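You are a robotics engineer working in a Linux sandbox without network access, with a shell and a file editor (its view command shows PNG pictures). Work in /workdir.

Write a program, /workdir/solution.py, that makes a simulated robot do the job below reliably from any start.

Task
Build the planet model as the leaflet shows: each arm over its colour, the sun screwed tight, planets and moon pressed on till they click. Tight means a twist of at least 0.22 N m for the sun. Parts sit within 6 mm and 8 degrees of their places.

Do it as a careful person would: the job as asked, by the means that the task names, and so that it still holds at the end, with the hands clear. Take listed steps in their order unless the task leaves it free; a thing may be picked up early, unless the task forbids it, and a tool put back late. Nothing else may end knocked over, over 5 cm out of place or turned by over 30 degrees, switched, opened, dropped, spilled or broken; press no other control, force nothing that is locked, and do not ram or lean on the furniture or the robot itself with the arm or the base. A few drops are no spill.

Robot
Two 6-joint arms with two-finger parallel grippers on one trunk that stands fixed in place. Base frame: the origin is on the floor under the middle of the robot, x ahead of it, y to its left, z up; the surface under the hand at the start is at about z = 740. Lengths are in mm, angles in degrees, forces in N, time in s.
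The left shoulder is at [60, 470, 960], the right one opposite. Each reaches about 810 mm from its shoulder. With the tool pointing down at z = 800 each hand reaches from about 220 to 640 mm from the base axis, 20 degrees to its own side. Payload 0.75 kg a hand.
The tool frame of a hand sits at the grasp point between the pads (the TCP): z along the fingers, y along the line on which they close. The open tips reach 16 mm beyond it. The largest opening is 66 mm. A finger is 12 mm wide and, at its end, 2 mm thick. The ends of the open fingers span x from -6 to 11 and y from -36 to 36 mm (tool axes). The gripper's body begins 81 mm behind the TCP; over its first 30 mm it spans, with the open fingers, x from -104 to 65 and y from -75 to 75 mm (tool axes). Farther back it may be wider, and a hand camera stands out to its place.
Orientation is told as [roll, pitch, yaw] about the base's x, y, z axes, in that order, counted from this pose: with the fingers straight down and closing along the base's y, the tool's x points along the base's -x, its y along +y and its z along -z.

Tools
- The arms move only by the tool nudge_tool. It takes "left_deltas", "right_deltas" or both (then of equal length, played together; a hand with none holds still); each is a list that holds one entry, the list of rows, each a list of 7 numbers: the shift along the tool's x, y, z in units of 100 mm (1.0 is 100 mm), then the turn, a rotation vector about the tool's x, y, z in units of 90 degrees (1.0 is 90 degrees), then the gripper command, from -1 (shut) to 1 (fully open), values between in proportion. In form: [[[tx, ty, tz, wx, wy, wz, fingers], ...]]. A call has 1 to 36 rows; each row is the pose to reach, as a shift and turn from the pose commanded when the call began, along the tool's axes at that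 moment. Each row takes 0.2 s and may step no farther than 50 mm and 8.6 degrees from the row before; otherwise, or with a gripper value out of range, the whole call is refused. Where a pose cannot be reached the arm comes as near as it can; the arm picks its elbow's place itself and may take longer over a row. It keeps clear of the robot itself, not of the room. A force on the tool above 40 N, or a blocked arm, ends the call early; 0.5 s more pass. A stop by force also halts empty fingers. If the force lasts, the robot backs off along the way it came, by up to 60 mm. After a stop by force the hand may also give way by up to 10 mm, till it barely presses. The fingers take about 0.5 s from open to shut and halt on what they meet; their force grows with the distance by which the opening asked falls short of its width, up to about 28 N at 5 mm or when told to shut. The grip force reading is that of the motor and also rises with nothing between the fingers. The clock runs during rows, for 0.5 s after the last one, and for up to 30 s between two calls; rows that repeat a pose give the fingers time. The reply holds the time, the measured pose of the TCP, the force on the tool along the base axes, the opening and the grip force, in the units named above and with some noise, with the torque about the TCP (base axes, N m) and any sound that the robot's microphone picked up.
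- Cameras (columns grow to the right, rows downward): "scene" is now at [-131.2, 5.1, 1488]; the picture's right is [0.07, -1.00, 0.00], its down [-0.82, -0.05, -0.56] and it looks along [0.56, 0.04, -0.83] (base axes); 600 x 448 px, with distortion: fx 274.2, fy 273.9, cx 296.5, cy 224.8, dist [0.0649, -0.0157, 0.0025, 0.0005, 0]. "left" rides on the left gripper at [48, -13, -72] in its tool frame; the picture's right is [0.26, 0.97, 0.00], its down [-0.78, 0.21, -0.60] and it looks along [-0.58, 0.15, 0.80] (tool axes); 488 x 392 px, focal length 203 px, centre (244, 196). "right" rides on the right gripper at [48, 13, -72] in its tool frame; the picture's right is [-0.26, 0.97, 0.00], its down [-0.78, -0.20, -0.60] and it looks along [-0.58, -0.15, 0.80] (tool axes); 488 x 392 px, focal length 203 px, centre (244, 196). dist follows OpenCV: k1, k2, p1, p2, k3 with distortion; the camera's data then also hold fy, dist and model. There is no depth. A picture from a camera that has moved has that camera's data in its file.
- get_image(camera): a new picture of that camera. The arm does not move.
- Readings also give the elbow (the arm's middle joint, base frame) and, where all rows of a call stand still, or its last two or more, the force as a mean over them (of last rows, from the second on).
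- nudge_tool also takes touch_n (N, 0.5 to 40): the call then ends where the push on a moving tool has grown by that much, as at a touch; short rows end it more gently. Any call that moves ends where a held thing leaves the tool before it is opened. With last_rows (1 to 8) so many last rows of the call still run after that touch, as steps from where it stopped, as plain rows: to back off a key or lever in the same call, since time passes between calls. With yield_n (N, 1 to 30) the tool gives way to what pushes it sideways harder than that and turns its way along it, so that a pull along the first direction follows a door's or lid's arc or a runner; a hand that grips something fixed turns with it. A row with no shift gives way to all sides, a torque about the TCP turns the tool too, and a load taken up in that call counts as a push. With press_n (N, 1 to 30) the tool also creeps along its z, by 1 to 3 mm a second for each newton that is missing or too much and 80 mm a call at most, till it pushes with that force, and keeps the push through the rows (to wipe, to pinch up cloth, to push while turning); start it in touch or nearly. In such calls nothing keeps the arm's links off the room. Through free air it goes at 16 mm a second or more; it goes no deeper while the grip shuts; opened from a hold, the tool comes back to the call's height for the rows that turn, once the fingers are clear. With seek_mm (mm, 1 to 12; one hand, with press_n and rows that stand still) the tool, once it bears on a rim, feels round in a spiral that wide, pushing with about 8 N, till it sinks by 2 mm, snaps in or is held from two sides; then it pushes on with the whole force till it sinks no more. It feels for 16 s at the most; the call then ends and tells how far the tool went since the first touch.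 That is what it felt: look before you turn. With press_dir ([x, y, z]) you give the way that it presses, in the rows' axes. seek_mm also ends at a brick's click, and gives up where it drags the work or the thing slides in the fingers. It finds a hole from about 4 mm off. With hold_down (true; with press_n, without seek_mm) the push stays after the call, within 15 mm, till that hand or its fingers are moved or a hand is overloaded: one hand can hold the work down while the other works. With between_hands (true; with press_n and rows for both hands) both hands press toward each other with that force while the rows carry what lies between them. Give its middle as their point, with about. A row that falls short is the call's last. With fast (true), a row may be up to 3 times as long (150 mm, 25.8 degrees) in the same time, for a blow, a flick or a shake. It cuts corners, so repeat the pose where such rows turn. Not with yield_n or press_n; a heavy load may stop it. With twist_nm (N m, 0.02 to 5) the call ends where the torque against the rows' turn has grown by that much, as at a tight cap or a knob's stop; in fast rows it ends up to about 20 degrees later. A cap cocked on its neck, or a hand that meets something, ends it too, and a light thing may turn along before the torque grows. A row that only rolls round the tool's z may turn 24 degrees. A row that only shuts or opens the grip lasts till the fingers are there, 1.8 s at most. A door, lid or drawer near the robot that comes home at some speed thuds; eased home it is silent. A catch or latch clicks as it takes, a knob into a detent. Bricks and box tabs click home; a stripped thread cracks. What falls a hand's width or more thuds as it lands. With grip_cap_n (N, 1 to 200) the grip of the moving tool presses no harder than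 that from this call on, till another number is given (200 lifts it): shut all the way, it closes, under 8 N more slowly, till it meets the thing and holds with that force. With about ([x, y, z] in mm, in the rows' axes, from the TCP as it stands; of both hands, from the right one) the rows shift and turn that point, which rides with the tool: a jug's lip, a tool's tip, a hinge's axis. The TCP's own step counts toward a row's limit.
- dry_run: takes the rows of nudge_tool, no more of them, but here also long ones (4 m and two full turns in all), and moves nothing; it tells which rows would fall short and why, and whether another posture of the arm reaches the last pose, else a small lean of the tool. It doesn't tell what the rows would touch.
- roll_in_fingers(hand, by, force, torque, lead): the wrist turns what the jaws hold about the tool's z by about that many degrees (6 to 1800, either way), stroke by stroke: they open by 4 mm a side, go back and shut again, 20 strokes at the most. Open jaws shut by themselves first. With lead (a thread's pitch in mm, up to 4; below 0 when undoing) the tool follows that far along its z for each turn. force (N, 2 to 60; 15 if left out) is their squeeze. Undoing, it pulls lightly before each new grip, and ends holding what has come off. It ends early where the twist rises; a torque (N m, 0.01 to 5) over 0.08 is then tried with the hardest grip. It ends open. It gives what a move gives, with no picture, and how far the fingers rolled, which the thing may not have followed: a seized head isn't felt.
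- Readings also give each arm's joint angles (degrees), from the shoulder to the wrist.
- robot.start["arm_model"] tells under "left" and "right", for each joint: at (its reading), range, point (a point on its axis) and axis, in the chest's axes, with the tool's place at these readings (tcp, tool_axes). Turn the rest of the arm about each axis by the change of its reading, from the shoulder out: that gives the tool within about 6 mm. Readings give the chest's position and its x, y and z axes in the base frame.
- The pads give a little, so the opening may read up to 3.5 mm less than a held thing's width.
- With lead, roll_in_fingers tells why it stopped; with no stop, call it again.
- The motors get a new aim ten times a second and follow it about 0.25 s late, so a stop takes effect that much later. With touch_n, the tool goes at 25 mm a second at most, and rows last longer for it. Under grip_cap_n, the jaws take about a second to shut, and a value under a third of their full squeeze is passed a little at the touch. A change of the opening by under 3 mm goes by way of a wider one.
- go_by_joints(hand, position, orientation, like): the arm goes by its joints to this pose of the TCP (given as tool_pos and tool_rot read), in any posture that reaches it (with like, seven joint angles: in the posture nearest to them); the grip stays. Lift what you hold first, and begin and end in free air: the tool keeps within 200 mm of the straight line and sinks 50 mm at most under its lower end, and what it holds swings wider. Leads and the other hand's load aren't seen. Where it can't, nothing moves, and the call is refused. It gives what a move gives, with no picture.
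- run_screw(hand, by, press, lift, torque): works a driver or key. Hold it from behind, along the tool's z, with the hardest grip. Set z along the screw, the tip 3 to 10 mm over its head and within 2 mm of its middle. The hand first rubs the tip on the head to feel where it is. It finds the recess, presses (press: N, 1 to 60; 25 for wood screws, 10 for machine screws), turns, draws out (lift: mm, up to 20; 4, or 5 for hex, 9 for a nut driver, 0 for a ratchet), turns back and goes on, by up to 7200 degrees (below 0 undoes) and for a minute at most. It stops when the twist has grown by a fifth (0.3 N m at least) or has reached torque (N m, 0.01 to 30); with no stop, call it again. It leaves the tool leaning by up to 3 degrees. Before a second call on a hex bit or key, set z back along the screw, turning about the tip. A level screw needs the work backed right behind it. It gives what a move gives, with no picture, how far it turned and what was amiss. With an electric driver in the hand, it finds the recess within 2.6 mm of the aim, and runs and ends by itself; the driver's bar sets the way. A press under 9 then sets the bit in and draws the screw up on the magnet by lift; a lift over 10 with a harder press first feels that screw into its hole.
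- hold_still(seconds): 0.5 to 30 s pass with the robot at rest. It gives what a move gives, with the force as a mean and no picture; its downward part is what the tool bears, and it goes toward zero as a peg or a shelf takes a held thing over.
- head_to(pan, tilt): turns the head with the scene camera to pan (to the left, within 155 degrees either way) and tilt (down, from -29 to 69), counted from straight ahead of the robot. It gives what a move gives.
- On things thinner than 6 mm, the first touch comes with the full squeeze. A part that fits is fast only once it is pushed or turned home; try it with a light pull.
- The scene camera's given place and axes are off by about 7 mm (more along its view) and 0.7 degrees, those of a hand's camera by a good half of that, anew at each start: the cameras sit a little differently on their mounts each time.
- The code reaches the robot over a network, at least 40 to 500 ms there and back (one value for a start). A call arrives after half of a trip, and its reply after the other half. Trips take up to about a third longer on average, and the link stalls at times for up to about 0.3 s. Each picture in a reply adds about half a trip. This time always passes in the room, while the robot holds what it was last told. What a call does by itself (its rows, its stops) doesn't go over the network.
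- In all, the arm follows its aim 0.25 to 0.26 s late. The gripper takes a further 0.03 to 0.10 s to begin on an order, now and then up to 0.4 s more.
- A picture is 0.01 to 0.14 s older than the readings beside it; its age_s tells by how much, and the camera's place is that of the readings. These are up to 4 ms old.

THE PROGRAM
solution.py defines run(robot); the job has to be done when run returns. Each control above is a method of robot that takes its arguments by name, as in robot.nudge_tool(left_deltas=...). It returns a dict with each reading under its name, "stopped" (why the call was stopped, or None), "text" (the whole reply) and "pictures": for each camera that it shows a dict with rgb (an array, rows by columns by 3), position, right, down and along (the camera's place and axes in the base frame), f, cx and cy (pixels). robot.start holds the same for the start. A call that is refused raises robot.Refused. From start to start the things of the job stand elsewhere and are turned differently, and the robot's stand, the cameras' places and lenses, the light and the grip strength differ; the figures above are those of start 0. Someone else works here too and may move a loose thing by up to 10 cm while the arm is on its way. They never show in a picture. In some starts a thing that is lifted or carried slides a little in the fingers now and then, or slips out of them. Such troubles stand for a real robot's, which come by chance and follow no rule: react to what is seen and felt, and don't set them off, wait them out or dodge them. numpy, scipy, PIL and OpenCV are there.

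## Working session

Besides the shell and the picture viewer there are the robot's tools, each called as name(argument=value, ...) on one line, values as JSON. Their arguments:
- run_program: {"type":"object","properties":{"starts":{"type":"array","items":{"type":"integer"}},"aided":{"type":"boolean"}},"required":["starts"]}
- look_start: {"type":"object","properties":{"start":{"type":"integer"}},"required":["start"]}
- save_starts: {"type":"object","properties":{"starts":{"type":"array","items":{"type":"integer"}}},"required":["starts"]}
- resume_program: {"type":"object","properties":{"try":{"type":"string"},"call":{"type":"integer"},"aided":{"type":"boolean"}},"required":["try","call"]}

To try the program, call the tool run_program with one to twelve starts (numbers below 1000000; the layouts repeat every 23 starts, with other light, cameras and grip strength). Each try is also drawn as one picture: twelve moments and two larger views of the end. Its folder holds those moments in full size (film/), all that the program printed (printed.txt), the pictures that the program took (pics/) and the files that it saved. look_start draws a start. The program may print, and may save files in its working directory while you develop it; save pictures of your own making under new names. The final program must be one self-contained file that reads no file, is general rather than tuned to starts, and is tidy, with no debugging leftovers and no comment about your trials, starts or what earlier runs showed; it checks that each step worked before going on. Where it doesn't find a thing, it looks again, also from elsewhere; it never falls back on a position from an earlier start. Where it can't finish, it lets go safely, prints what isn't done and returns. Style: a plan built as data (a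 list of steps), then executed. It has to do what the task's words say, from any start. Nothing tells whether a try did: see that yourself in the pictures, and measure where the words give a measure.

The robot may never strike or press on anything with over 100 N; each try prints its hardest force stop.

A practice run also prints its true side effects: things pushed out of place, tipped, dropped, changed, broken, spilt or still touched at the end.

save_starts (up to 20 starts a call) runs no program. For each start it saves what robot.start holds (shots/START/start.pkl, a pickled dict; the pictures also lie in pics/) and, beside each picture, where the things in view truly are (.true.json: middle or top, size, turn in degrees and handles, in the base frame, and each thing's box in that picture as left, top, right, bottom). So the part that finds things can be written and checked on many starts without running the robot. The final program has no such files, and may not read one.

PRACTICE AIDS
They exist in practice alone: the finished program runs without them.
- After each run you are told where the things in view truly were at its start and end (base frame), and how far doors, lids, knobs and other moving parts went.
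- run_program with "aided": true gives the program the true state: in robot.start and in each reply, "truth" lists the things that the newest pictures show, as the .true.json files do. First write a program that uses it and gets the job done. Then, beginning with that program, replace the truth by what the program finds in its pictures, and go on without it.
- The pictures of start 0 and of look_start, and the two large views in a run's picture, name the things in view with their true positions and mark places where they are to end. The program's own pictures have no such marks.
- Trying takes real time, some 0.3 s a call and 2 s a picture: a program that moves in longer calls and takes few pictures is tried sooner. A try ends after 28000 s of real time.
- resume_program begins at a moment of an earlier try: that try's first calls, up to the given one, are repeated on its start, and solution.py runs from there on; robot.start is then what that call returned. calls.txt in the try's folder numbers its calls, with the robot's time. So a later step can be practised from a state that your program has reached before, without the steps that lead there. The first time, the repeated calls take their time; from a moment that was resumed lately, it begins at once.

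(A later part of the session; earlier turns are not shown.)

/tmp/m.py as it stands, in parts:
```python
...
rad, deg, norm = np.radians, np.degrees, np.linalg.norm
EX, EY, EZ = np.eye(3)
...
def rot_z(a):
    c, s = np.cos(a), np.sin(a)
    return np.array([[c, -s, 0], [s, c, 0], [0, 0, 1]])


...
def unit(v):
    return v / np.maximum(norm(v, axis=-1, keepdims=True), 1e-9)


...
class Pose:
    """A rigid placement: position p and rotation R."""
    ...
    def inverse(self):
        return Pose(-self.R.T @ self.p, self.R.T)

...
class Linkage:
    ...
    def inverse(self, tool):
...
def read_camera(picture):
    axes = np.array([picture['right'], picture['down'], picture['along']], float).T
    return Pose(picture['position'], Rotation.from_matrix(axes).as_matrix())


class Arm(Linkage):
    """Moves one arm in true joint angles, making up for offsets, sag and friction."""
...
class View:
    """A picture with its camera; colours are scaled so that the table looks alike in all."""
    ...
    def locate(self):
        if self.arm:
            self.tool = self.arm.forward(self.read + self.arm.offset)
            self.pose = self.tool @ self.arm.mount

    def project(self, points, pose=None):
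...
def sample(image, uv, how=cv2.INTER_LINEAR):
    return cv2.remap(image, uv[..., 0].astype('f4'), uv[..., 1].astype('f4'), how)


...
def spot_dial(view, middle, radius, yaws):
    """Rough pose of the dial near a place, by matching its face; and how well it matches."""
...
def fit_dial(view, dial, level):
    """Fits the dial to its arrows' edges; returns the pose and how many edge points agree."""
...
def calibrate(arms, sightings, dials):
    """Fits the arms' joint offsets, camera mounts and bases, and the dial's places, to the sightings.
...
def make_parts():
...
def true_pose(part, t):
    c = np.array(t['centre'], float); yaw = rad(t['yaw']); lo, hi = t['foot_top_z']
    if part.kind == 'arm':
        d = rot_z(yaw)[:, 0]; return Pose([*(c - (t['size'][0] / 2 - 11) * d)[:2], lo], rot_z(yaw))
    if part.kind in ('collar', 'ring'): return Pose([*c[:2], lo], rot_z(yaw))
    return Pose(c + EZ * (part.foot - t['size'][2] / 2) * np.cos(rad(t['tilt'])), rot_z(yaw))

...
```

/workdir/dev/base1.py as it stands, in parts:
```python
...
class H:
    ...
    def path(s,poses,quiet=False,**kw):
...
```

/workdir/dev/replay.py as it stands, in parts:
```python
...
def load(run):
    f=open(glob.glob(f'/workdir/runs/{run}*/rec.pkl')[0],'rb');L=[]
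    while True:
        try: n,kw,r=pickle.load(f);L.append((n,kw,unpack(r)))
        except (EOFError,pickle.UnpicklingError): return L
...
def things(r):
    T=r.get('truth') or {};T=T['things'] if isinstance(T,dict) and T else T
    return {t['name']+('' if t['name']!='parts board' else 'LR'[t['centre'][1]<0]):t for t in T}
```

```bash
cd /workdir && cat src/50_world.py dev/t_survey2.py dev/tr.py dev/rec.py dev/replay.py t5.py
```

```text
# ------------------------------------------------------- room to move about

def convex(corners):
    """Half-spaces and surface points of the hull of some corners."""
    hull = ConvexHull(corners)
    planes = np.unique(hull.equations.round(4), axis=0)
    ends = hull.points[hull.simplices]
    points = [a + (b - a) * s for a, b in zip(ends.reshape(-1, 3), np.roll(ends, 1, 1).reshape(-1, 3))
              for s in np.linspace(0, 1, 2 + int(norm(b - a) / 22))]
    return planes, np.unique(np.round(points, 1), axis=0)


# A finger, with y counted outward from its pad, and the rest of the hand.
FINGER_CORNERS = np.vstack([box((-4, 4), (0, 2.5), (16,)), box((-21, 23), (0, 28), (-35,)),
                            box((-27, 35), (0, 30), (-55,)), box((-27, 27), (0, 30), (-81,))])
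FINGER = convex(FINGER_CORNERS)
HAND_BODY = [convex(b) for b in (box((-32, 24), (-75, 75), (-110, -81)),
                                 box((24, 68), (-32, 32), (-100, -64)),
                                 box((-104, -32), (-30, 30), (-150, -85)),
                                 box((-35, 35), (-35, 35), (-230, -110)))]
BODY_POINTS = np.vstack([points for _, points in HAND_BODY])


def finger_points(points, opening):
    one = points + EY * opening / 2
    return one, one * [1, -1, 1]


def depth_outside(points, planes):
    return (points @ planes[:, :3].T + planes[:, 3]).max(-1)


class Floor:
    """A height map of whatever lies on the table."""

    X0, X1, Y0, Y1, CELL = 100., 1000., -800., 800., 2.5

    def __init__(self):
        self.grid = table_grid(self.X0, self.X1, self.Y0, self.Y1, self.CELL)
        self.height = self.grid[..., 2].copy()

    def __call__(self, points, layer=None):
        cell = np.round((np.asarray(points)[..., :2] - [self.X0, self.Y0]) / self.CELL).astype(int)
        cell = np.clip(cell, 0, np.array(self.height.shape[::-1]) - 1)
        return (self.height if layer is None else layer)[cell[..., 1], cell[..., 0]]


def clutter_heights(scene, floor, dial):
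    """How high the big things about may be: up to where the scene camera sees wood behind them."""
    ground = floor.grid[::4, ::4]
    levels = np.arange(0, 340, 10.)
    uv = scene.project(ground[:, :, None] + levels[:, None] * EZ)
    u, v = np.where(scene.inside(uv)[..., None], uv, 0).astype(int).transpose(3, 0, 1, 2)
    clear = scene.bare_wood()[v, u] & (u > 0)
    heights = np.where(clear.any(-1), levels[clear.argmax(-1)], levels[-1])
    heights[norm(ground[..., :2] - dial.p[:2], axis=-1) < 125] = 0
    heights[ground[..., 0] < 260] = 0
    heights = cv2.morphologyEx(heights, cv2.MORPH_OPEN, np.ones((5, 5)))
    heights = cv2.dilate(cv2.morphologyEx(heights, cv2.MORPH_CLOSE, np.ones((5, 5))), np.ones((2, 2)))
    return TABLE + cv2.resize(heights, floor.height.shape[::-1], interpolation=cv2.INTER_NEAREST)


class Room:
    """Obstacles as a height map and balls (x, y, z, radius)."""

    def __init__(self, floor, balls):
        self.floor, self.balls = floor, balls

    def hand_gaps(self, tool, opening):
        """Clearance of a hand from the floor and from the balls."""
        points = tool(np.vstack([*finger_points(FINGER[1], opening), BODY_POINTS]))
        low = (points[:, 2] - self.floor(points)).min()
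        local = tool.inverse()(self.balls[:, :3])
        near = norm(local + EZ * 90, axis=1) < 190
        if not near.any():
            return low, 50.
        local, radii = local[near], self.balls[near, 3]
        mirrored = np.c_[local[:, 0], abs(local[:, 1]) - opening / 2, local[:, 2]]
        gaps = [depth_outside(mirrored, FINGER[0])] + [depth_outside(local, p) for p, _ in HAND_BODY]
        return low, (np.min(gaps, 0) - radii).min()

    def ball_gaps(self, balls):
        low = (balls[:, 2] - balls[:, 3] - self.floor(balls)).min()
        return low, (cdist(balls[:, :3], self.balls[:, :3]) - balls[:, 3:] - self.balls[:, 3]).min()

    def clearance(self, arm, q, opening, load=None):
        """Least clearance of hand, forearm and a load given as balls in the tool's frame."""
        tool, points, _ = arm.chain(q)
        balls = np.c_[np.linspace(points[2], points[3], 6), np.full(6, 45.)]
        if load is not None:
            balls = np.vstack([balls, np.c_[tool(load[:, :3]), load[:, 3]]])
        return min(*self.hand_gaps(tool, opening), *self.ball_gaps(balls))

    def route(self, arm, start, goal, opening, load=None, margin=22.):
        """Joint vectors from start to goal along the lowest way that passes over everything."""
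        ends = [self.clearance(arm, q, opening, load) - 2 for q in (start, goal)]
        best, best_legs = -15, None
        for height in (0, 820, 860, 900, 940, 980, 1030, 1090):
            for pulls in ((0, 0), (.6, .6), (0, .6), (.6, 0)):
                legs = [start, *raised(arm, start, height, pulls[0]), *raised(arm, goal, height, pulls[1])[::-1], goal]
                spare = np.inf
                for q in np.vstack([np.linspace(a, b, 2 + int(abs((b - a) * JOINT_SCALE).max() / 14))
                                    for a, b in zip(legs, legs[1:])]):
                    wanted = min(margin, *(gap + .12 * norm((q - end) * JOINT_SCALE)
                                           for gap, end in zip(ends, (start, goal))))
                    spare = min(spare, self.clearance(arm, q, opening, load) - wanted)
                    if spare <= best:
                        break
                if spare > best:
                    best, best_legs = spare, legs[1:]
                if best >= 0:
                    return best_legs
        if best_legs is None:
            raise Trouble(f'no free way for the {arm.side} hand')
        return best_legs


def raised(arm, q, height, pull):
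    """Joint vectors that lift the tool to a height, drawing it in by pull and as reach demands."""
    tool, steps = arm.forward(q), []
    inward = unit((arm.base.p - tool.p) * [1, 1, 0])
    rise = max(height - tool.p[2], 0)
    for lift in np.linspace(0, rise, 1 + int(np.ceil(rise / 45)))[1:]:
        goal = tool + lift * (EZ + pull * inward)
        wrist = goal.p - goal.R[:, 2] * HAND - arm.base.p
        excess = norm(wrist[:2]) - np.sqrt(max(WRIST_REACH ** 2 - wrist[2] ** 2, 0))
        q = np.clip(arm.inverse(goal + inward * max(excess, 0)), JOINT_LOW, JOINT_HIGH)
        steps.append(q)
    return steps

PARKED = {'left': rad([10, -25, 115, 0, 85, 0]), 'right': rad([-10, -25, 115, 0, 85, 0])}
JOINT_SCALE = np.array([600, 600, 450, 200, 200, 120.])

def vantages(a, room, at, distances, leans, swings, rolls, margin=25, below=20):
    toward = bearing(at - a.base.p); found = []
    for d in distances:
        for lean in rad(leans):
            for swing in rad(swings):
                for roll in rad(rolls):
                    R = leaning(toward + swing, lean) @ rot_z(roll)
                    q = a.reach(Pose(at - R @ [below, 0, d], R))
                    if q is not None and room.clearance(a, q, 66) > margin: found.append(q)
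    return found

def travel(arm, room, goal, hold=2):
    try: _travel(arm, room, goal, hold)
    except Trouble as e: print(e)
def _travel(arm, room, goal, hold=2):
    if arm.lost: arm.resume()
    arm.follow(room.route(arm, arm.q, goal, arm.opening), hold=hold)

def run(robot):
    arms = [Arm(robot, s) for s in ('left', 'right')]
    for a in arms: a.follow([PARKED[a.side]])
    r = robot.head_to(pan=0, tilt=48)
    scene = View((r['pictures'] or robot.get_image(camera='scene')['pictures'])['scene'])
    dial, score = spot_dial(scene, [500, 0], 260, rad(np.arange(0, 360, 8)))
    dial, n = fit_dial(scene, dial, True)
    floor = Floor(); floor.height = np.maximum(clutter_heights(scene, floor, dial), 865)
    room = Room(floor, np.array([[0, 0, 0, 1.]]))
    sightings = []; T = {}
    def tv(a):
        v = a.view(); T.update({t['name']: t for t in robot.last['truth']}); return v
    for a in arms:
        sign = 1 if a.side == 'left' else -1
        options = vantages(a, room, dial.p, (160, 220, 280), (10, 25, 40, 55), (-50, -25, 0, 25, 50), (-150, -100, -50, 0, 50, 100, 150))
        chosen = [min(options, key=lambda q: norm((q - a.q) * JOINT_SCALE))]
        while len(chosen) < 9:
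            chosen.append(max(options, key=lambda q: min(norm((q - c) * [1, 1, 1, .6, 1, .5]) for c in chosen)))
        for q in sorted(chosen, key=lambda q: q[5]):
            travel(a, room, q); v = tv(a)
            d, score = spot_dial(v, dial.p, 70, dial.yaw + rad([-12, -8, -4, 0, 4, 8, 12]))
            d, n = fit_dial(v, d, False)
            if n > 100: sightings.append((v, v.pose.inverse() @ d, 0))
        for x, y in ((660, 70), (660, 260), (660, 450), (480, 480), (480, 280), (300, 480), (300, 280), (320, 60)):
            at = np.array([x, y * sign, 750.])
            for lean in (0, 12, 24, 36, 48, 60):
                o = vantages(a, room, at, (160,), (lean,), (0,), (0,)) or vantages(a, room, at, (220,), (lean,), (0,), (0,)) or vantages(a, room, at, (280,), (lean,), (0,), (0,))
                if o: travel(a, room, o[0]); tv(a); break
        travel(a, room, PARKED[a.side], 0)
    (dial,), gaps = calibrate(arms, sightings, [dial])
    print(len(sightings), dial.p, deg(dial.yaw), gaps.std(0))

    parts = make_parts()
    for n, p in parts.items():
        if n in T: p.pose = true_pose(p, T[n])
    balls = np.vstack([p.placed_balls() for p in parts.values() if p.pose] + [beads(dial.p, dial.p + EZ * 100, 7)])
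    floor.height = np.maximum(clutter_heights(scene, floor, dial), 760)
    room = Room(floor, balls); rng = np.random.default_rng(int(robot.start['left_tool_pos'][0]))
    for a in arms:
        sign = 1 if a.side == 'left' else -1
        for n, p in parts.items():
            if p.pose is None or (p.pose.p[1] > 0) != (sign > 0): continue
            for d in ((45, 70, 100, 140), (110, 150, 200)):
                o = []
                for dd in d:
                    for lean in (0, 15, 30, 45, 60):
                        o = o or vantages(a, room, p.pose.p, (dd,), (lean,), (-20, 0, 20), (-70, -35, 0, 35, 70), 15, 0)
                if o: travel(a, room, o[rng.integers(len(o))]); a.view()
        res = []
        for p, lean in (([330, 0, 900], 0), ([420, -80 * sign, 900], 35)):
            goal = Pose(p, leaning(bearing(p - a.base.p), rad(lean))); q = a.reach(goal)
            if q is None or room.clearance(a, q, 66) < 10: continue
            travel(a, room, a.inverse(goal + EZ * 20), 0)
            J = a.jacobian(q)[:3] * 1000; up = a.inverse(goal + EZ * 15) - q
            def null(j, amount, others):
                d = np.zeros(6); d[j] = amount; d[others] = -np.linalg.lstsq(J[:, others], J @ d, rcond=None)[0]; return d
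            extra = null(0, rad(.8), [3]) + null(2, np.sign(up[2]) * rad(1.), [1, 4])
            for name, D, ss in (('A', up, (.8, .6, .4, .2, 0)), ('B', up + extra, (.8, .6, .4, .2, 0)), ('C', up + extra, (.5, 0)), ('D', up + extra, (.7, .45, .25, .12, .04, 0)), ('E', up + extra, np.linspace(.9, 0, 10))):
                way = D < 0; fix = np.zeros(6); E = []
                for k in range(6):
                    low = q - a.offset + np.where(way, Arm.LEAD[1], Arm.LEAD[0]) + fix
                    top = q + D - a.offset + np.where(way, Arm.LEAD[0], Arm.LEAD[1]) + fix
                    a.send([top, top] + [low + D * s for s in ss], hold=1)
                    E.append(q - a.q); fix[:5] += (q - a.q)[:5] * (1, .6, .4, .3, .3, .3)[k]
                res.append((name, lean, np.array(E), J))
        pickle.dump(res, open(f'peck_{a.side}.pkl', 'wb'))
        travel(a, room, PARKED[a.side], 0)

def true_pose(part, t):
    c = np.array(t['centre'], float); yaw = rad(t['yaw']); lo, hi = t['foot_top_z']
    if part.kind == 'arm':
        d = rot_z(yaw)[:, 0]; return Pose([*(c - (t['size'][0] / 2 - 11) * d)[:2], lo], rot_z(yaw))
    if part.kind in ('collar', 'ring'): return Pose([*c[:2], lo], rot_z(yaw))
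    return Pose(c + EZ * (part.foot - t['size'][2] / 2) * np.cos(rad(t['tilt'])), rot_z(yaw))


import pickle, time
np.set_printoptions(precision=2, suppress=True, linewidth=200)
def _pack(r):
    r = dict(r)
    if r.get('pictures'):
        r['pictures'] = {k: dict(v, rgb=cv2.imencode('.png', np.asarray(v['rgb']))[1].tobytes()) for k, v in r['pictures'].items()}
    return r
class Recorder:
    def __init__(s, robot):
        s.robot = robot; s.start = robot.start; s.Refused = robot.Refused; s.f = open('rec.pkl', 'wb'); s.n = 0; s.last = robot.start
        pickle.dump(('start', {}, _pack(robot.start)), s.f); s.t = {}
    def __getattr__(s, name):
        def call(**kw):
            t = time.time()
            try: r = getattr(s.robot, name)(**kw)
            except s.Refused as e:
                pickle.dump((name, kw, str(e)), s.f); raise
            s.n += 1; s.last = r; s.t[name] = s.t.get(name, 0) + time.time() - t
            pickle.dump((name, kw, _pack(r)), s.f); s.f.flush()
            return r
        return call
_run = run
def run(robot):
    r = Recorder(robot); t = time.time()
    try: _run(r)
    finally: print('real', round(t), round(time.time() - t), {k: round(v) for k, v in r.t.items()}, 'calls', r.n)
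import pickle,cv2,numpy as np,glob
def unpack(r):
    if isinstance(r,dict) and r.get('pictures'):
        r['pictures']={k:dict(v,rgb=cv2.imdecode(np.frombuffer(v['rgb'],'u1'),1)) for k,v in r['pictures'].items()}
    return r
def load(run):
    f=open(glob.glob(f'/workdir/runs/{run}*/rec.pkl')[0],'rb');L=[]
    while True:
        try: n,kw,r=pickle.load(f);L.append((n,kw,unpack(r)))
        except (EOFError,pickle.UnpicklingError): return L
class End(BaseException): pass
class Replay:
    class Refused(Exception): pass
    def __init__(s,run,stop=None):
        s.L=load(run);s.start=s.L[0][2];s.n=0;s.stop=stop or len(s.L)-1;s.last=s.start
    def __getattr__(s,name):
        def call(**kw):
            if s.n>=s.stop: raise End()
            s.n+=1;n,k,r=s.L[s.n]
            if n!=name: print('diverged',s.n,n,name);raise End()
            if isinstance(r,str): raise s.Refused(r)
            s.last=r;return r
        return call
def things(r):
    T=r.get('truth') or {};T=T['things'] if isinstance(T,dict) and T else T
    return {t['name']+('' if t['name']!='parts board' else 'LR'[t['centre'][1]<0]):t for t in T}
import sys,time;sys.path[:0]=['/tmp','dev'];import m;from m import *;from replay import *
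def views(run,cal=True):
    L=load(run)
    class Rb: start=L[0][2]
    arms={s:Arm(Rb,s) for s in('left','right')};T={};V=[]
    for n,kw,r in L[1:]:
        T.update(things(r))
        if n=='nudge_tool':
            for a in arms.values(): a.reply=r
        for c,pic in r['pictures'].items():
            if c=='scene': scene=View(pic)
            else: a=arms[c];V.append(View(pic,a,a.nominal.inverse(read_camera(pic)@a.given_mount.inverse())))
    t=T['star dial'];dial=Pose([*t['centre'][:2],760.5],rot_z(rad(t['yaw'])));S=[]
    for v in V[:34]:
        d,sc=spot_dial(v,dial.p,70,dial.yaw+rad([-12,-8,-4,0,4,8,12]));d,k=fit_dial(v,d,False)
        if k>100:S.append((v,v.pose.inverse()@d,0))
    (d,),g=calibrate(list(arms.values()),S,[dial])
    for v in V:v.locate()
    print(run,len(S),(d.p-dial.p).round(2),round(deg(d.yaw-dial.yaw),2),(g.std(0)*[.4,.4,.4,.15,.15,.15]).round(2))
    return scene,V,d,T,arms
if __name__=='__main__':
  for run in sys.argv[1:]:
    a=views(run)[-1];print([((x.base.p-x.nominal.base.p).round(1),deg(turn_vector(x.base.R)).round(2)) for x in a.values()])
```

```bash
cd /workdir && ls start0/pics runs runs/014_start24 runs/014_start24/pics | head -120; cat dev/fake.py t1.py mont.py crop.py; cat shots/0/*scene*.true.json 2>/dev/null | head -c 2500; ls shots/0 shots/0/pics
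```

```text
runs:
002_start1
004_start0
005_start3
006_start3
007_start3
008_start3
009_start3
010_start3
011_start3
012_start10
012_start18
012_start3
014_start24
014_start29
014_start34
014_start42

runs/014_start24:
calls.txt
film
film.png
peck_left.pkl
peck_right.pkl
pics
printed.txt
rec.pkl
solution.py

runs/014_start24/pics:
000_left.json
000_left.png
000_right.json
000_right.png
000_scene.json
000_scene.png
005_scene.json
005_scene.png
008_left.json
008_left.png
010_left.json
010_left.png
013_left.json
013_left.png
015_left.json
015_left.png
018_left.json
018_left.png
020_left.json
020_left.png
024_left.json
024_left.png
026_left.json
026_left.png
029_left.json
029_left.png
032_left.json
032_left.png
034_left.json
034_left.png
036_left.json
036_left.png
039_left.json
039_left.png
041_left.json
041_left.png
044_left.json
044_left.png
046_left.json
046_left.png
048_left.json
048_left.png
053_right.json
053_right.png
055_right.json
055_right.png
058_right.json
058_right.png
062_right.json
062_right.png
064_right.json
064_right.png
067_right.json
067_right.png
069_right.json
069_right.png
073_right.json
073_right.png
076_right.json
076_right.png
078_right.json
078_right.png
081_right.json
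081_right.png
083_right.json
083_right.png
085_right.json
085_right.png
088_right.json
088_right.png
090_right.json
090_right.png
092_right.json
092_right.png
095_right.json
095_right.png
099_left.json
099_left.png
101_left.json
101_left.png
103_left.json
103_left.png
106_left.json
106_left.png
108_left.json
108_left.png
110_left.json
110_left.png
113_left.json
113_left.png
# kinematic stand-in for checking plans without the simulator
import pickle,numpy as np
from scipy.spatial.transform import Rotation
class Fake:
    class Refused(Exception): pass
    def __init__(s,m,start):
        s.m=m;s.start=pickle.load(open(f'/workdir/shots/{start}/start.pkl','rb'));s.T={k:m.read_tool(s.start,k) for k in('left','right')};s.t=0;s.n=0;s.zmin=1e9
        s.M={k:s.T[k].inverse()@m.read_camera(s.start['pictures'][k]) for k in s.T}
    def rep(s):
        r=dict(s.start,stopped=None,text='')
        for k,T in s.T.items(): r[k+'_tool_pos']=T.p;r[k+'_tool_rot']=Rotation.from_matrix(T.R@s.m.FINGERS_DOWN).as_euler('xyz',degrees=True)
        return r
    def nudge_tool(s,**kw):
        for k in s.T:
            if k+'_deltas' in kw:
                T=s.T[k]
                for d in kw[k+'_deltas'][0]:
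                    d=np.array(d);s.T[k]=T@s.m.Pose(d[:3]*100,s.m.turn(d[3:6]*np.pi/2));s.t+=.2;s.zmin=min(s.zmin,s.T[k].p[2])
        s.t+=.7;return s.rep()
    def head_to(s,**kw): return s.rep()
    def go_by_joints(s,**kw): return s.rep()
    def get_image(s,camera):
        s.n+=1;p=dict(s.start['pictures'][camera])
        if camera!='scene':
            C=s.T[camera]@s.M[camera];p.update(position=C.p,right=C.R[:,0],down=C.R[:,1],along=C.R[:,2])
        return {'pictures':{camera:p}}
import sys,time;sys.path[:0]=['/tmp','dev'];import m;from fake import *;from ls_truth import truth
import os,pickle
m.calibrate=lambda a,s,d:(d,np.zeros((1,6)));m.pickle=pickle
for s in range(0,23,2):
    f=Fake(m,s);t=time.time();f.last={'truth':list(truth(s).values())}
    try: m.run(f)
    except Exception as e: import traceback;traceback.print_exc()
    print(s,'sim',f.t,'pics',f.n,'cpu',time.time()-t,f.zmin)
import sys,cv2,numpy as np
# mont.py out cols scale rot files...
out,cols,s,rot=sys.argv[1],int(sys.argv[2]),float(sys.argv[3]),int(sys.argv[4])
ims=[]
for f in sys.argv[5:]:
    im=cv2.imread(f)
    if rot and im.shape[1]==488: im=cv2.rotate(im,cv2.ROTATE_180)
    im=cv2.resize(im,(int(488*s),int(392*s)),interpolation=cv2.INTER_CUBIC if s>1 else cv2.INTER_AREA)
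    cv2.putText(im,f.split('/')[-1][:-4],(5,18),0,.55,(0,255,255),1,cv2.LINE_AA)
    ims.append(im)
while len(ims)%cols: ims.append(ims[0]*0)
cv2.imwrite(out,np.vstack([np.hstack(ims[i:i+cols]) for i in range(0,len(ims),cols)]))
import sys,cv2
f,x0,y0,x1,y1,s=sys.argv[1],*map(int,sys.argv[2:7])
im=cv2.imread(f)[y0:y1,x0:x1]
im=cv2.resize(im,None,fx=s,fy=s,interpolation=cv2.INTER_CUBIC)
if len(sys.argv)>8: im=cv2.rotate(im,cv2.ROTATE_180)
cv2.imwrite(sys.argv[7],im)
shots/0:
pics
start.pkl

shots/0/pics:
000_left.json
000_left.png
000_left.true.json
000_right.json
000_right.png
000_right.true.json
000_scene.json
000_scene.png
000_scene.true.json
```

View /workdir/start0/pics/000_scene.png

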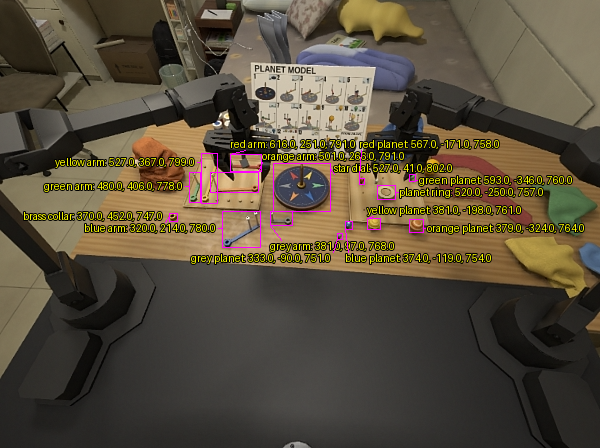

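```bash
cd /workdir && ls runs/014_start24/pics/*.png | wc -l; python3 mont.py v/a.png 4 1 1 $(ls runs/014_start24/pics/*_left.png | sed -n '11,22p'); python3 mont.py v/b.png 4 1 1 $(ls runs/014_start24/pics/*_right.png | sed -n '19,34p')
```

```text
68
```

View /workdir/v/a.png

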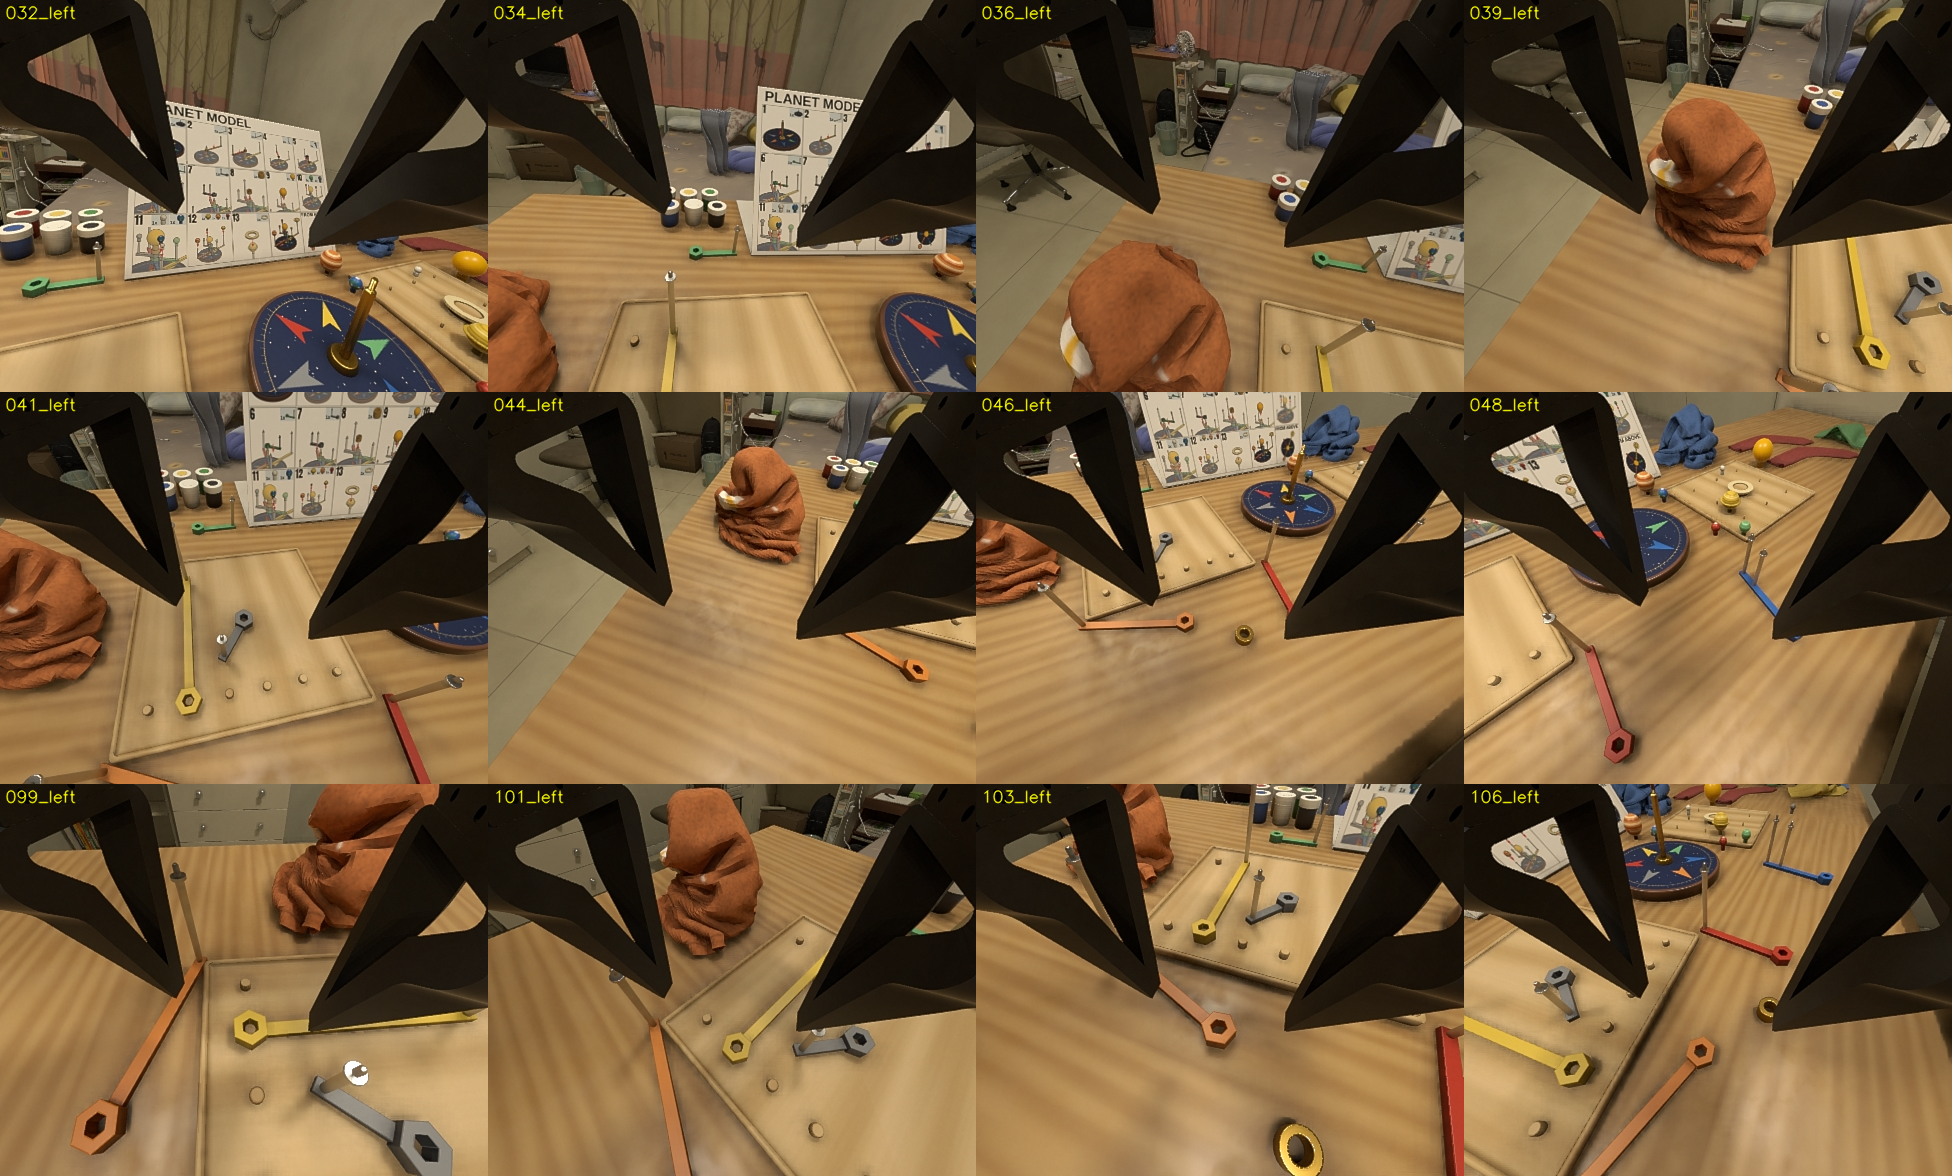

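View /workdir/v/b.png

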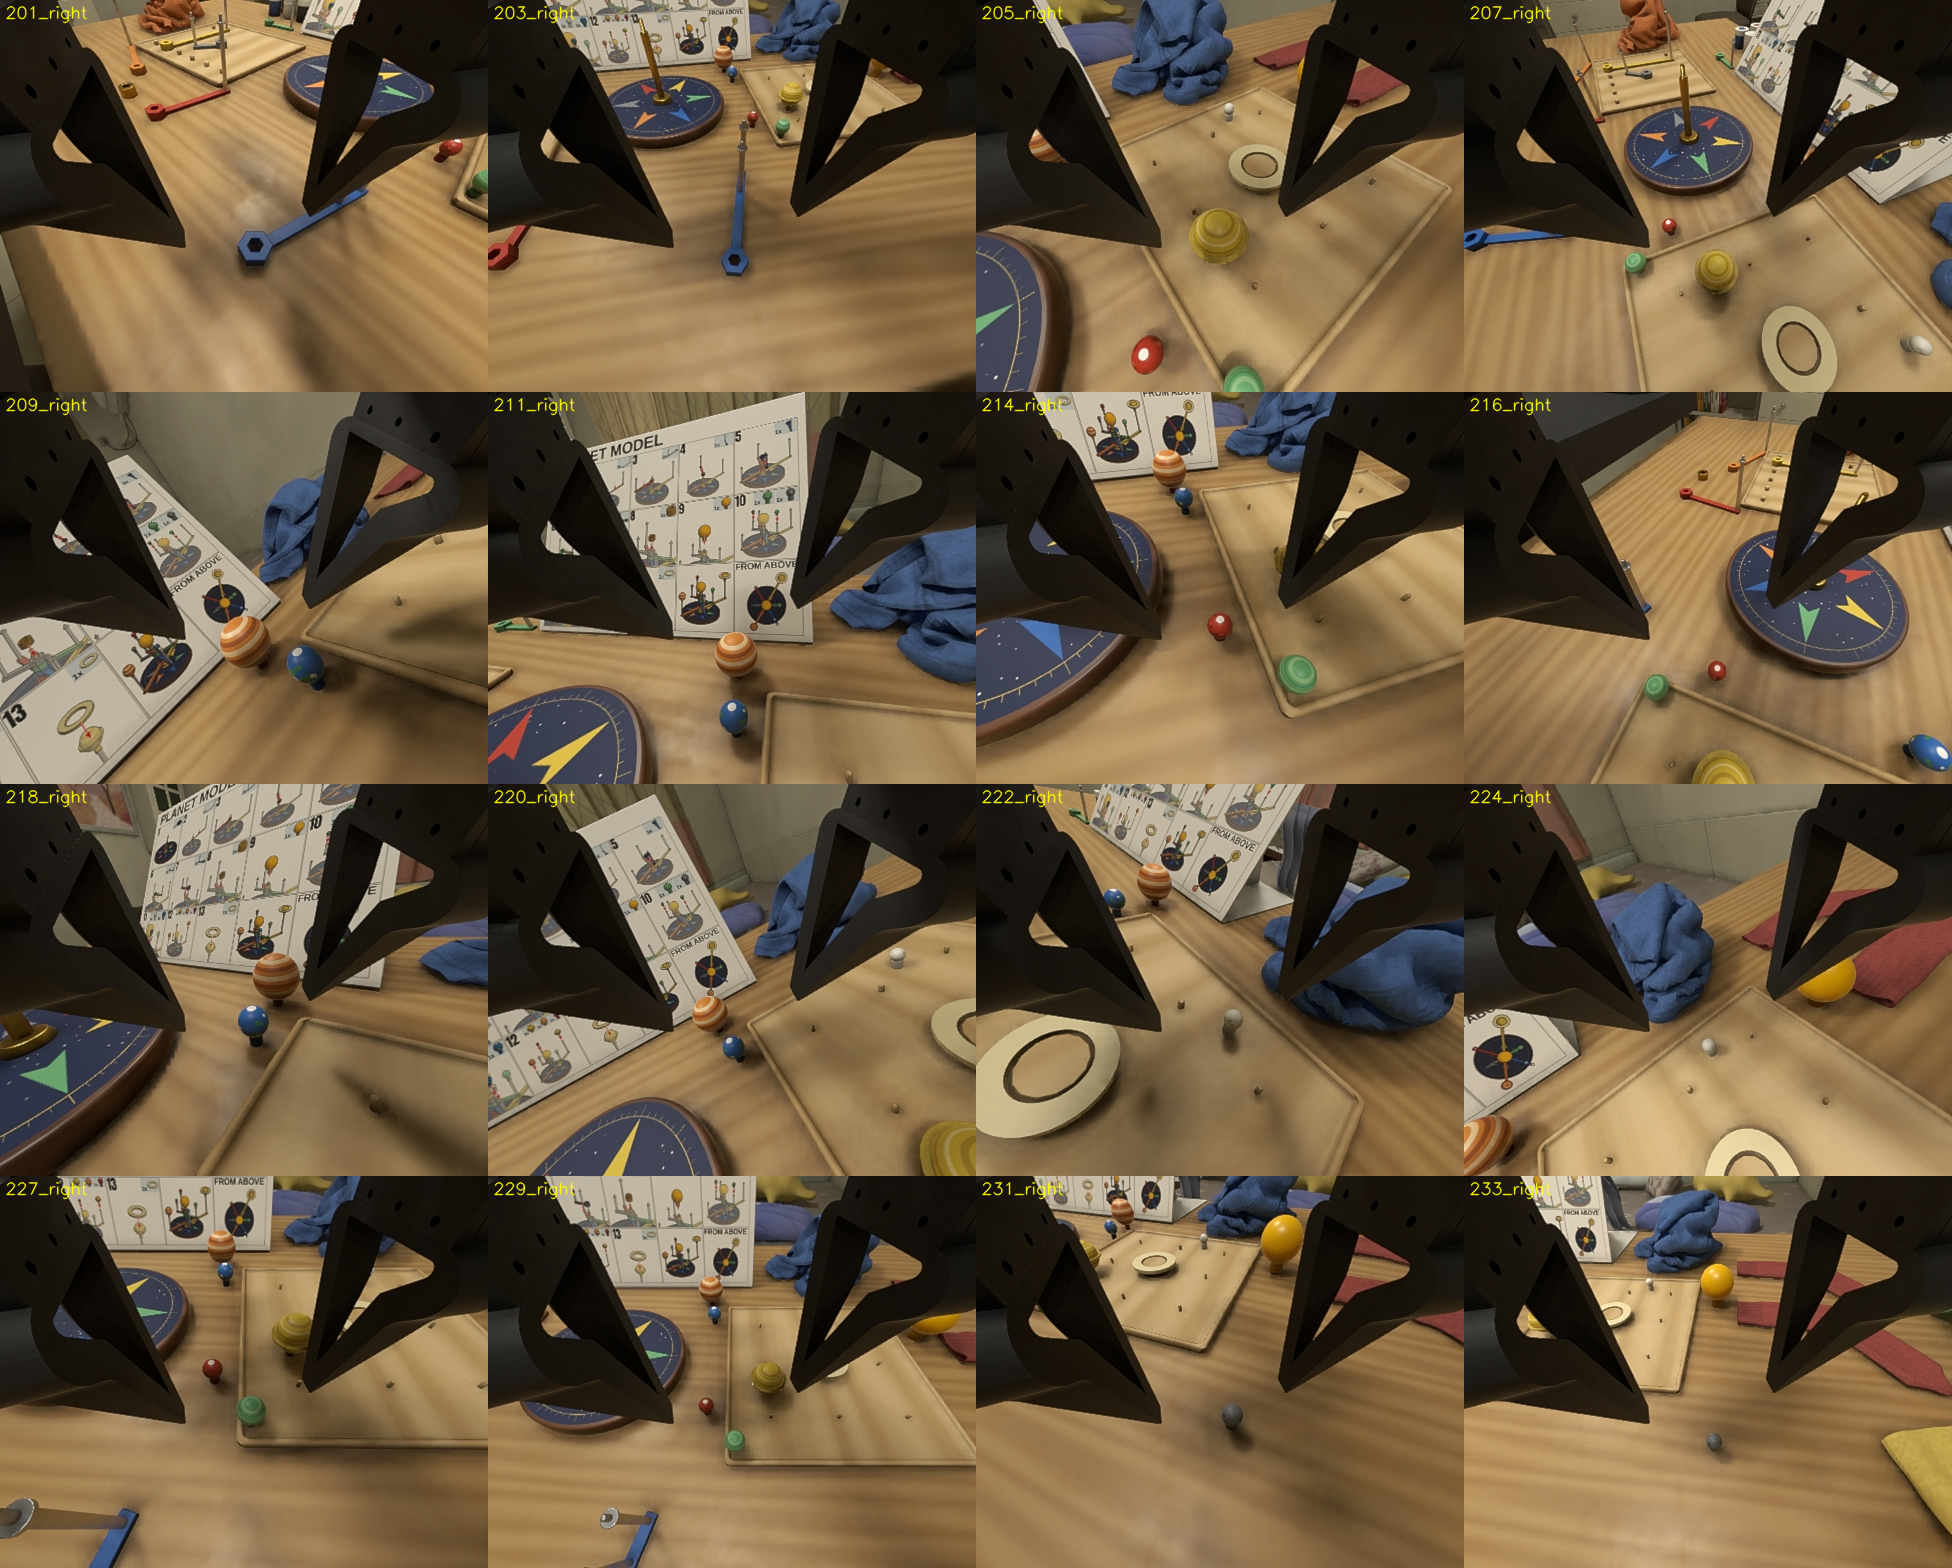

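```bash
cd /workdir && cat > build.sh <<'E'
#!/bin/bash
# build.sh [dev files...]  -> /tmp/m.py (library) and solution.py
cd /workdir
cat src/[1-9]*.py dev/tr.py > /tmp/m.py
cat src/[1-9]*.py "$@" > solution.py
E
chmod +x build.sh; cat src/[1-9]*.py dev/tr.py > /tmp/m.py
cat > ds.py <<'E'
# cached calibrated datasets
import sys,time,pickle,os;sys.path[:0]=['/tmp','dev'];import m;from m import *;from replay import *
np.set_printoptions(precision=2,suppress=True,linewidth=200)
RUNS=['012_start3','012_start10','012_start18','014_start24','014_start29','014_start34','014_start42']
def data(run):
    L=load(run)
    class Rb: start=L[0][2]
    arms={s:Arm(Rb,s) for s in('left','right')};T={};V=[]
    for n,kw,r in L[1:]:
        if isinstance(r,str): continue
        for k,t in things(r).items(): T.setdefault(k,t)
        if n=='nudge_tool':
            for a in arms.values(): a.reply=r
        for c,pic in r['pictures'].items():
            if c=='scene': scene=View(pic)
            else: a=arms[c];V.append(View(pic,a,a.nominal.inverse(read_camera(pic)@a.given_mount.inverse())))
    t=T['star dial'];dial=Pose([*t['centre'][:2],760.5],rot_z(rad(t['yaw'])));f=f'/workdir/v/cal_{run}.pkl'
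    if not os.path.exists(f):
        S=[]
        for v in V[:34]:
            d,sc=spot_dial(v,dial.p,70,dial.yaw+rad([-12,-8,-4,0,4,8,12]));d,k=fit_dial(v,d,False)
            if k>100:S.append((v,v.pose.inverse()@d,0))
        (d,),g=calibrate(list(arms.values()),S,[dial])
        pickle.dump(([(a.offset,a.mount.p,a.mount.R,a.base.p,a.base.R) for a in arms.values()],d.p,d.R),open(f,'wb'))
    A,p,R=pickle.load(open(f,'rb'));d=Pose(p,R)
    for a,(o,mp,mR,bp,bR) in zip(arms.values(),A): a.offset=o;a.mount=Pose(mp,mR);a.base=Pose(bp,bR)
    for v in V:v.locate()
    return scene,V,d,T,arms,d.p-dial.p
def crop(v,centre,size_mm,out=240,draw=()):
    "view re-aimed at a point, with world z up"
    z=unit(centre-v.pose.p);x=unit(np.cross(z,EZ));y=np.cross(z,x)
    g=(np.mgrid[:out,:out][::-1].transpose(1,2,0)/out-.5)*size_mm
    im=sample(np.clip(v.rgb,0,255),v.project(centre+g[...,:1]*x+g[...,1:]*y),cv2.INTER_CUBIC).clip(0,255).astype('u1')[...,::-1].copy()
    D=norm(centre-v.pose.p)
    for pts in draw:
        r=pts-v.pose.p;uv=(np.c_[r@x,r@y]/(r@z)[:,None]*D/size_mm+.5)*out
        cv2.polylines(im,[(cv2.convexHull(uv.astype('f4'))*16).astype('i4')],True,(255,255,0),1,cv2.LINE_AA,4)
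    return im
def sheet(ims,cols,f):
    ims=list(ims)
    while len(ims)%cols: ims.append(ims[0]*0)
    cv2.imwrite(f,np.vstack([np.hstack(ims[i:i+cols]) for i in range(0,len(ims),cols)]))
E
cat > t7.py <<'E'
from ds import *
parts=make_parts();best={n:[] for n in parts}
for run in RUNS:
    scene,V,d,T,arms,sh=data(run);print(run,sh,len(V))
    for n,p in parts.items():
        if n not in T: continue
        pose=true_pose(p,T[n])+sh
        for v in V:
            for key,c in ([(n,pose.p)] if p.kind!='arm' else [(n,pose.p+EZ*6)]):
                uv=v.project(c)
                if 160<uv[0]<330 and 30<uv[1]<190 and (c-v.pose.p)@v.pose.R[:,2]>0: best[n].append((norm(c-v.pose.p),crop(v,c,70 if p.radius>15 else 45,240),T[n]['tilt']))
ims=[]
for n in list(parts)[4:]:
    for b in sorted(best[n],key=lambda b:b[0])[:3]: ims.append(b[1]);print(n,round(b[0]),b[2],end='; ')
sheet(ims,6,'v/a.png')
E
python3 t7.py
```

```text
012_start3 [-0.03  0.92 -0.  ] 40
012_start10 [-2.97 -3.27 -0.01] 40
012_start18 [ 0.36 -3.52 -0.01] 40
014_start24 [ 6.76 -1.49 -0.  ] 64
014_start29 [0.91 0.69 0.  ] 64
014_start34 [-1.33 -1.43  0.01] 64
014_start42 [-1.78 -4.01  0.01] 66
green arm 117 0; green arm 137 0; green arm 140 0; grey arm 135 0; grey arm 144 0; grey arm 145 0; brass collar 148 0; brass collar 154 0; brass collar 166 0; sun 147 0; sun 189 0; sun 197 0; yellow planet 122 0; yellow planet 122 57; yellow planet 128 0; orange planet 148 0; orange planet 149 79; orange planet 152 0; red planet 117 0; red planet 124 0; red planet 128 0; blue planet 123 0; blue planet 124 0; blue planet 126 0; white moon 121 0; white moon 124 0; white moon 136 0; green planet 114 0; green planet 122 0; green planet 124 0; grey planet 123 0; grey planet 123 0; grey planet 124 0; planet ring 120 0; planet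 ring 122 0; planet ring 124 0; 
```

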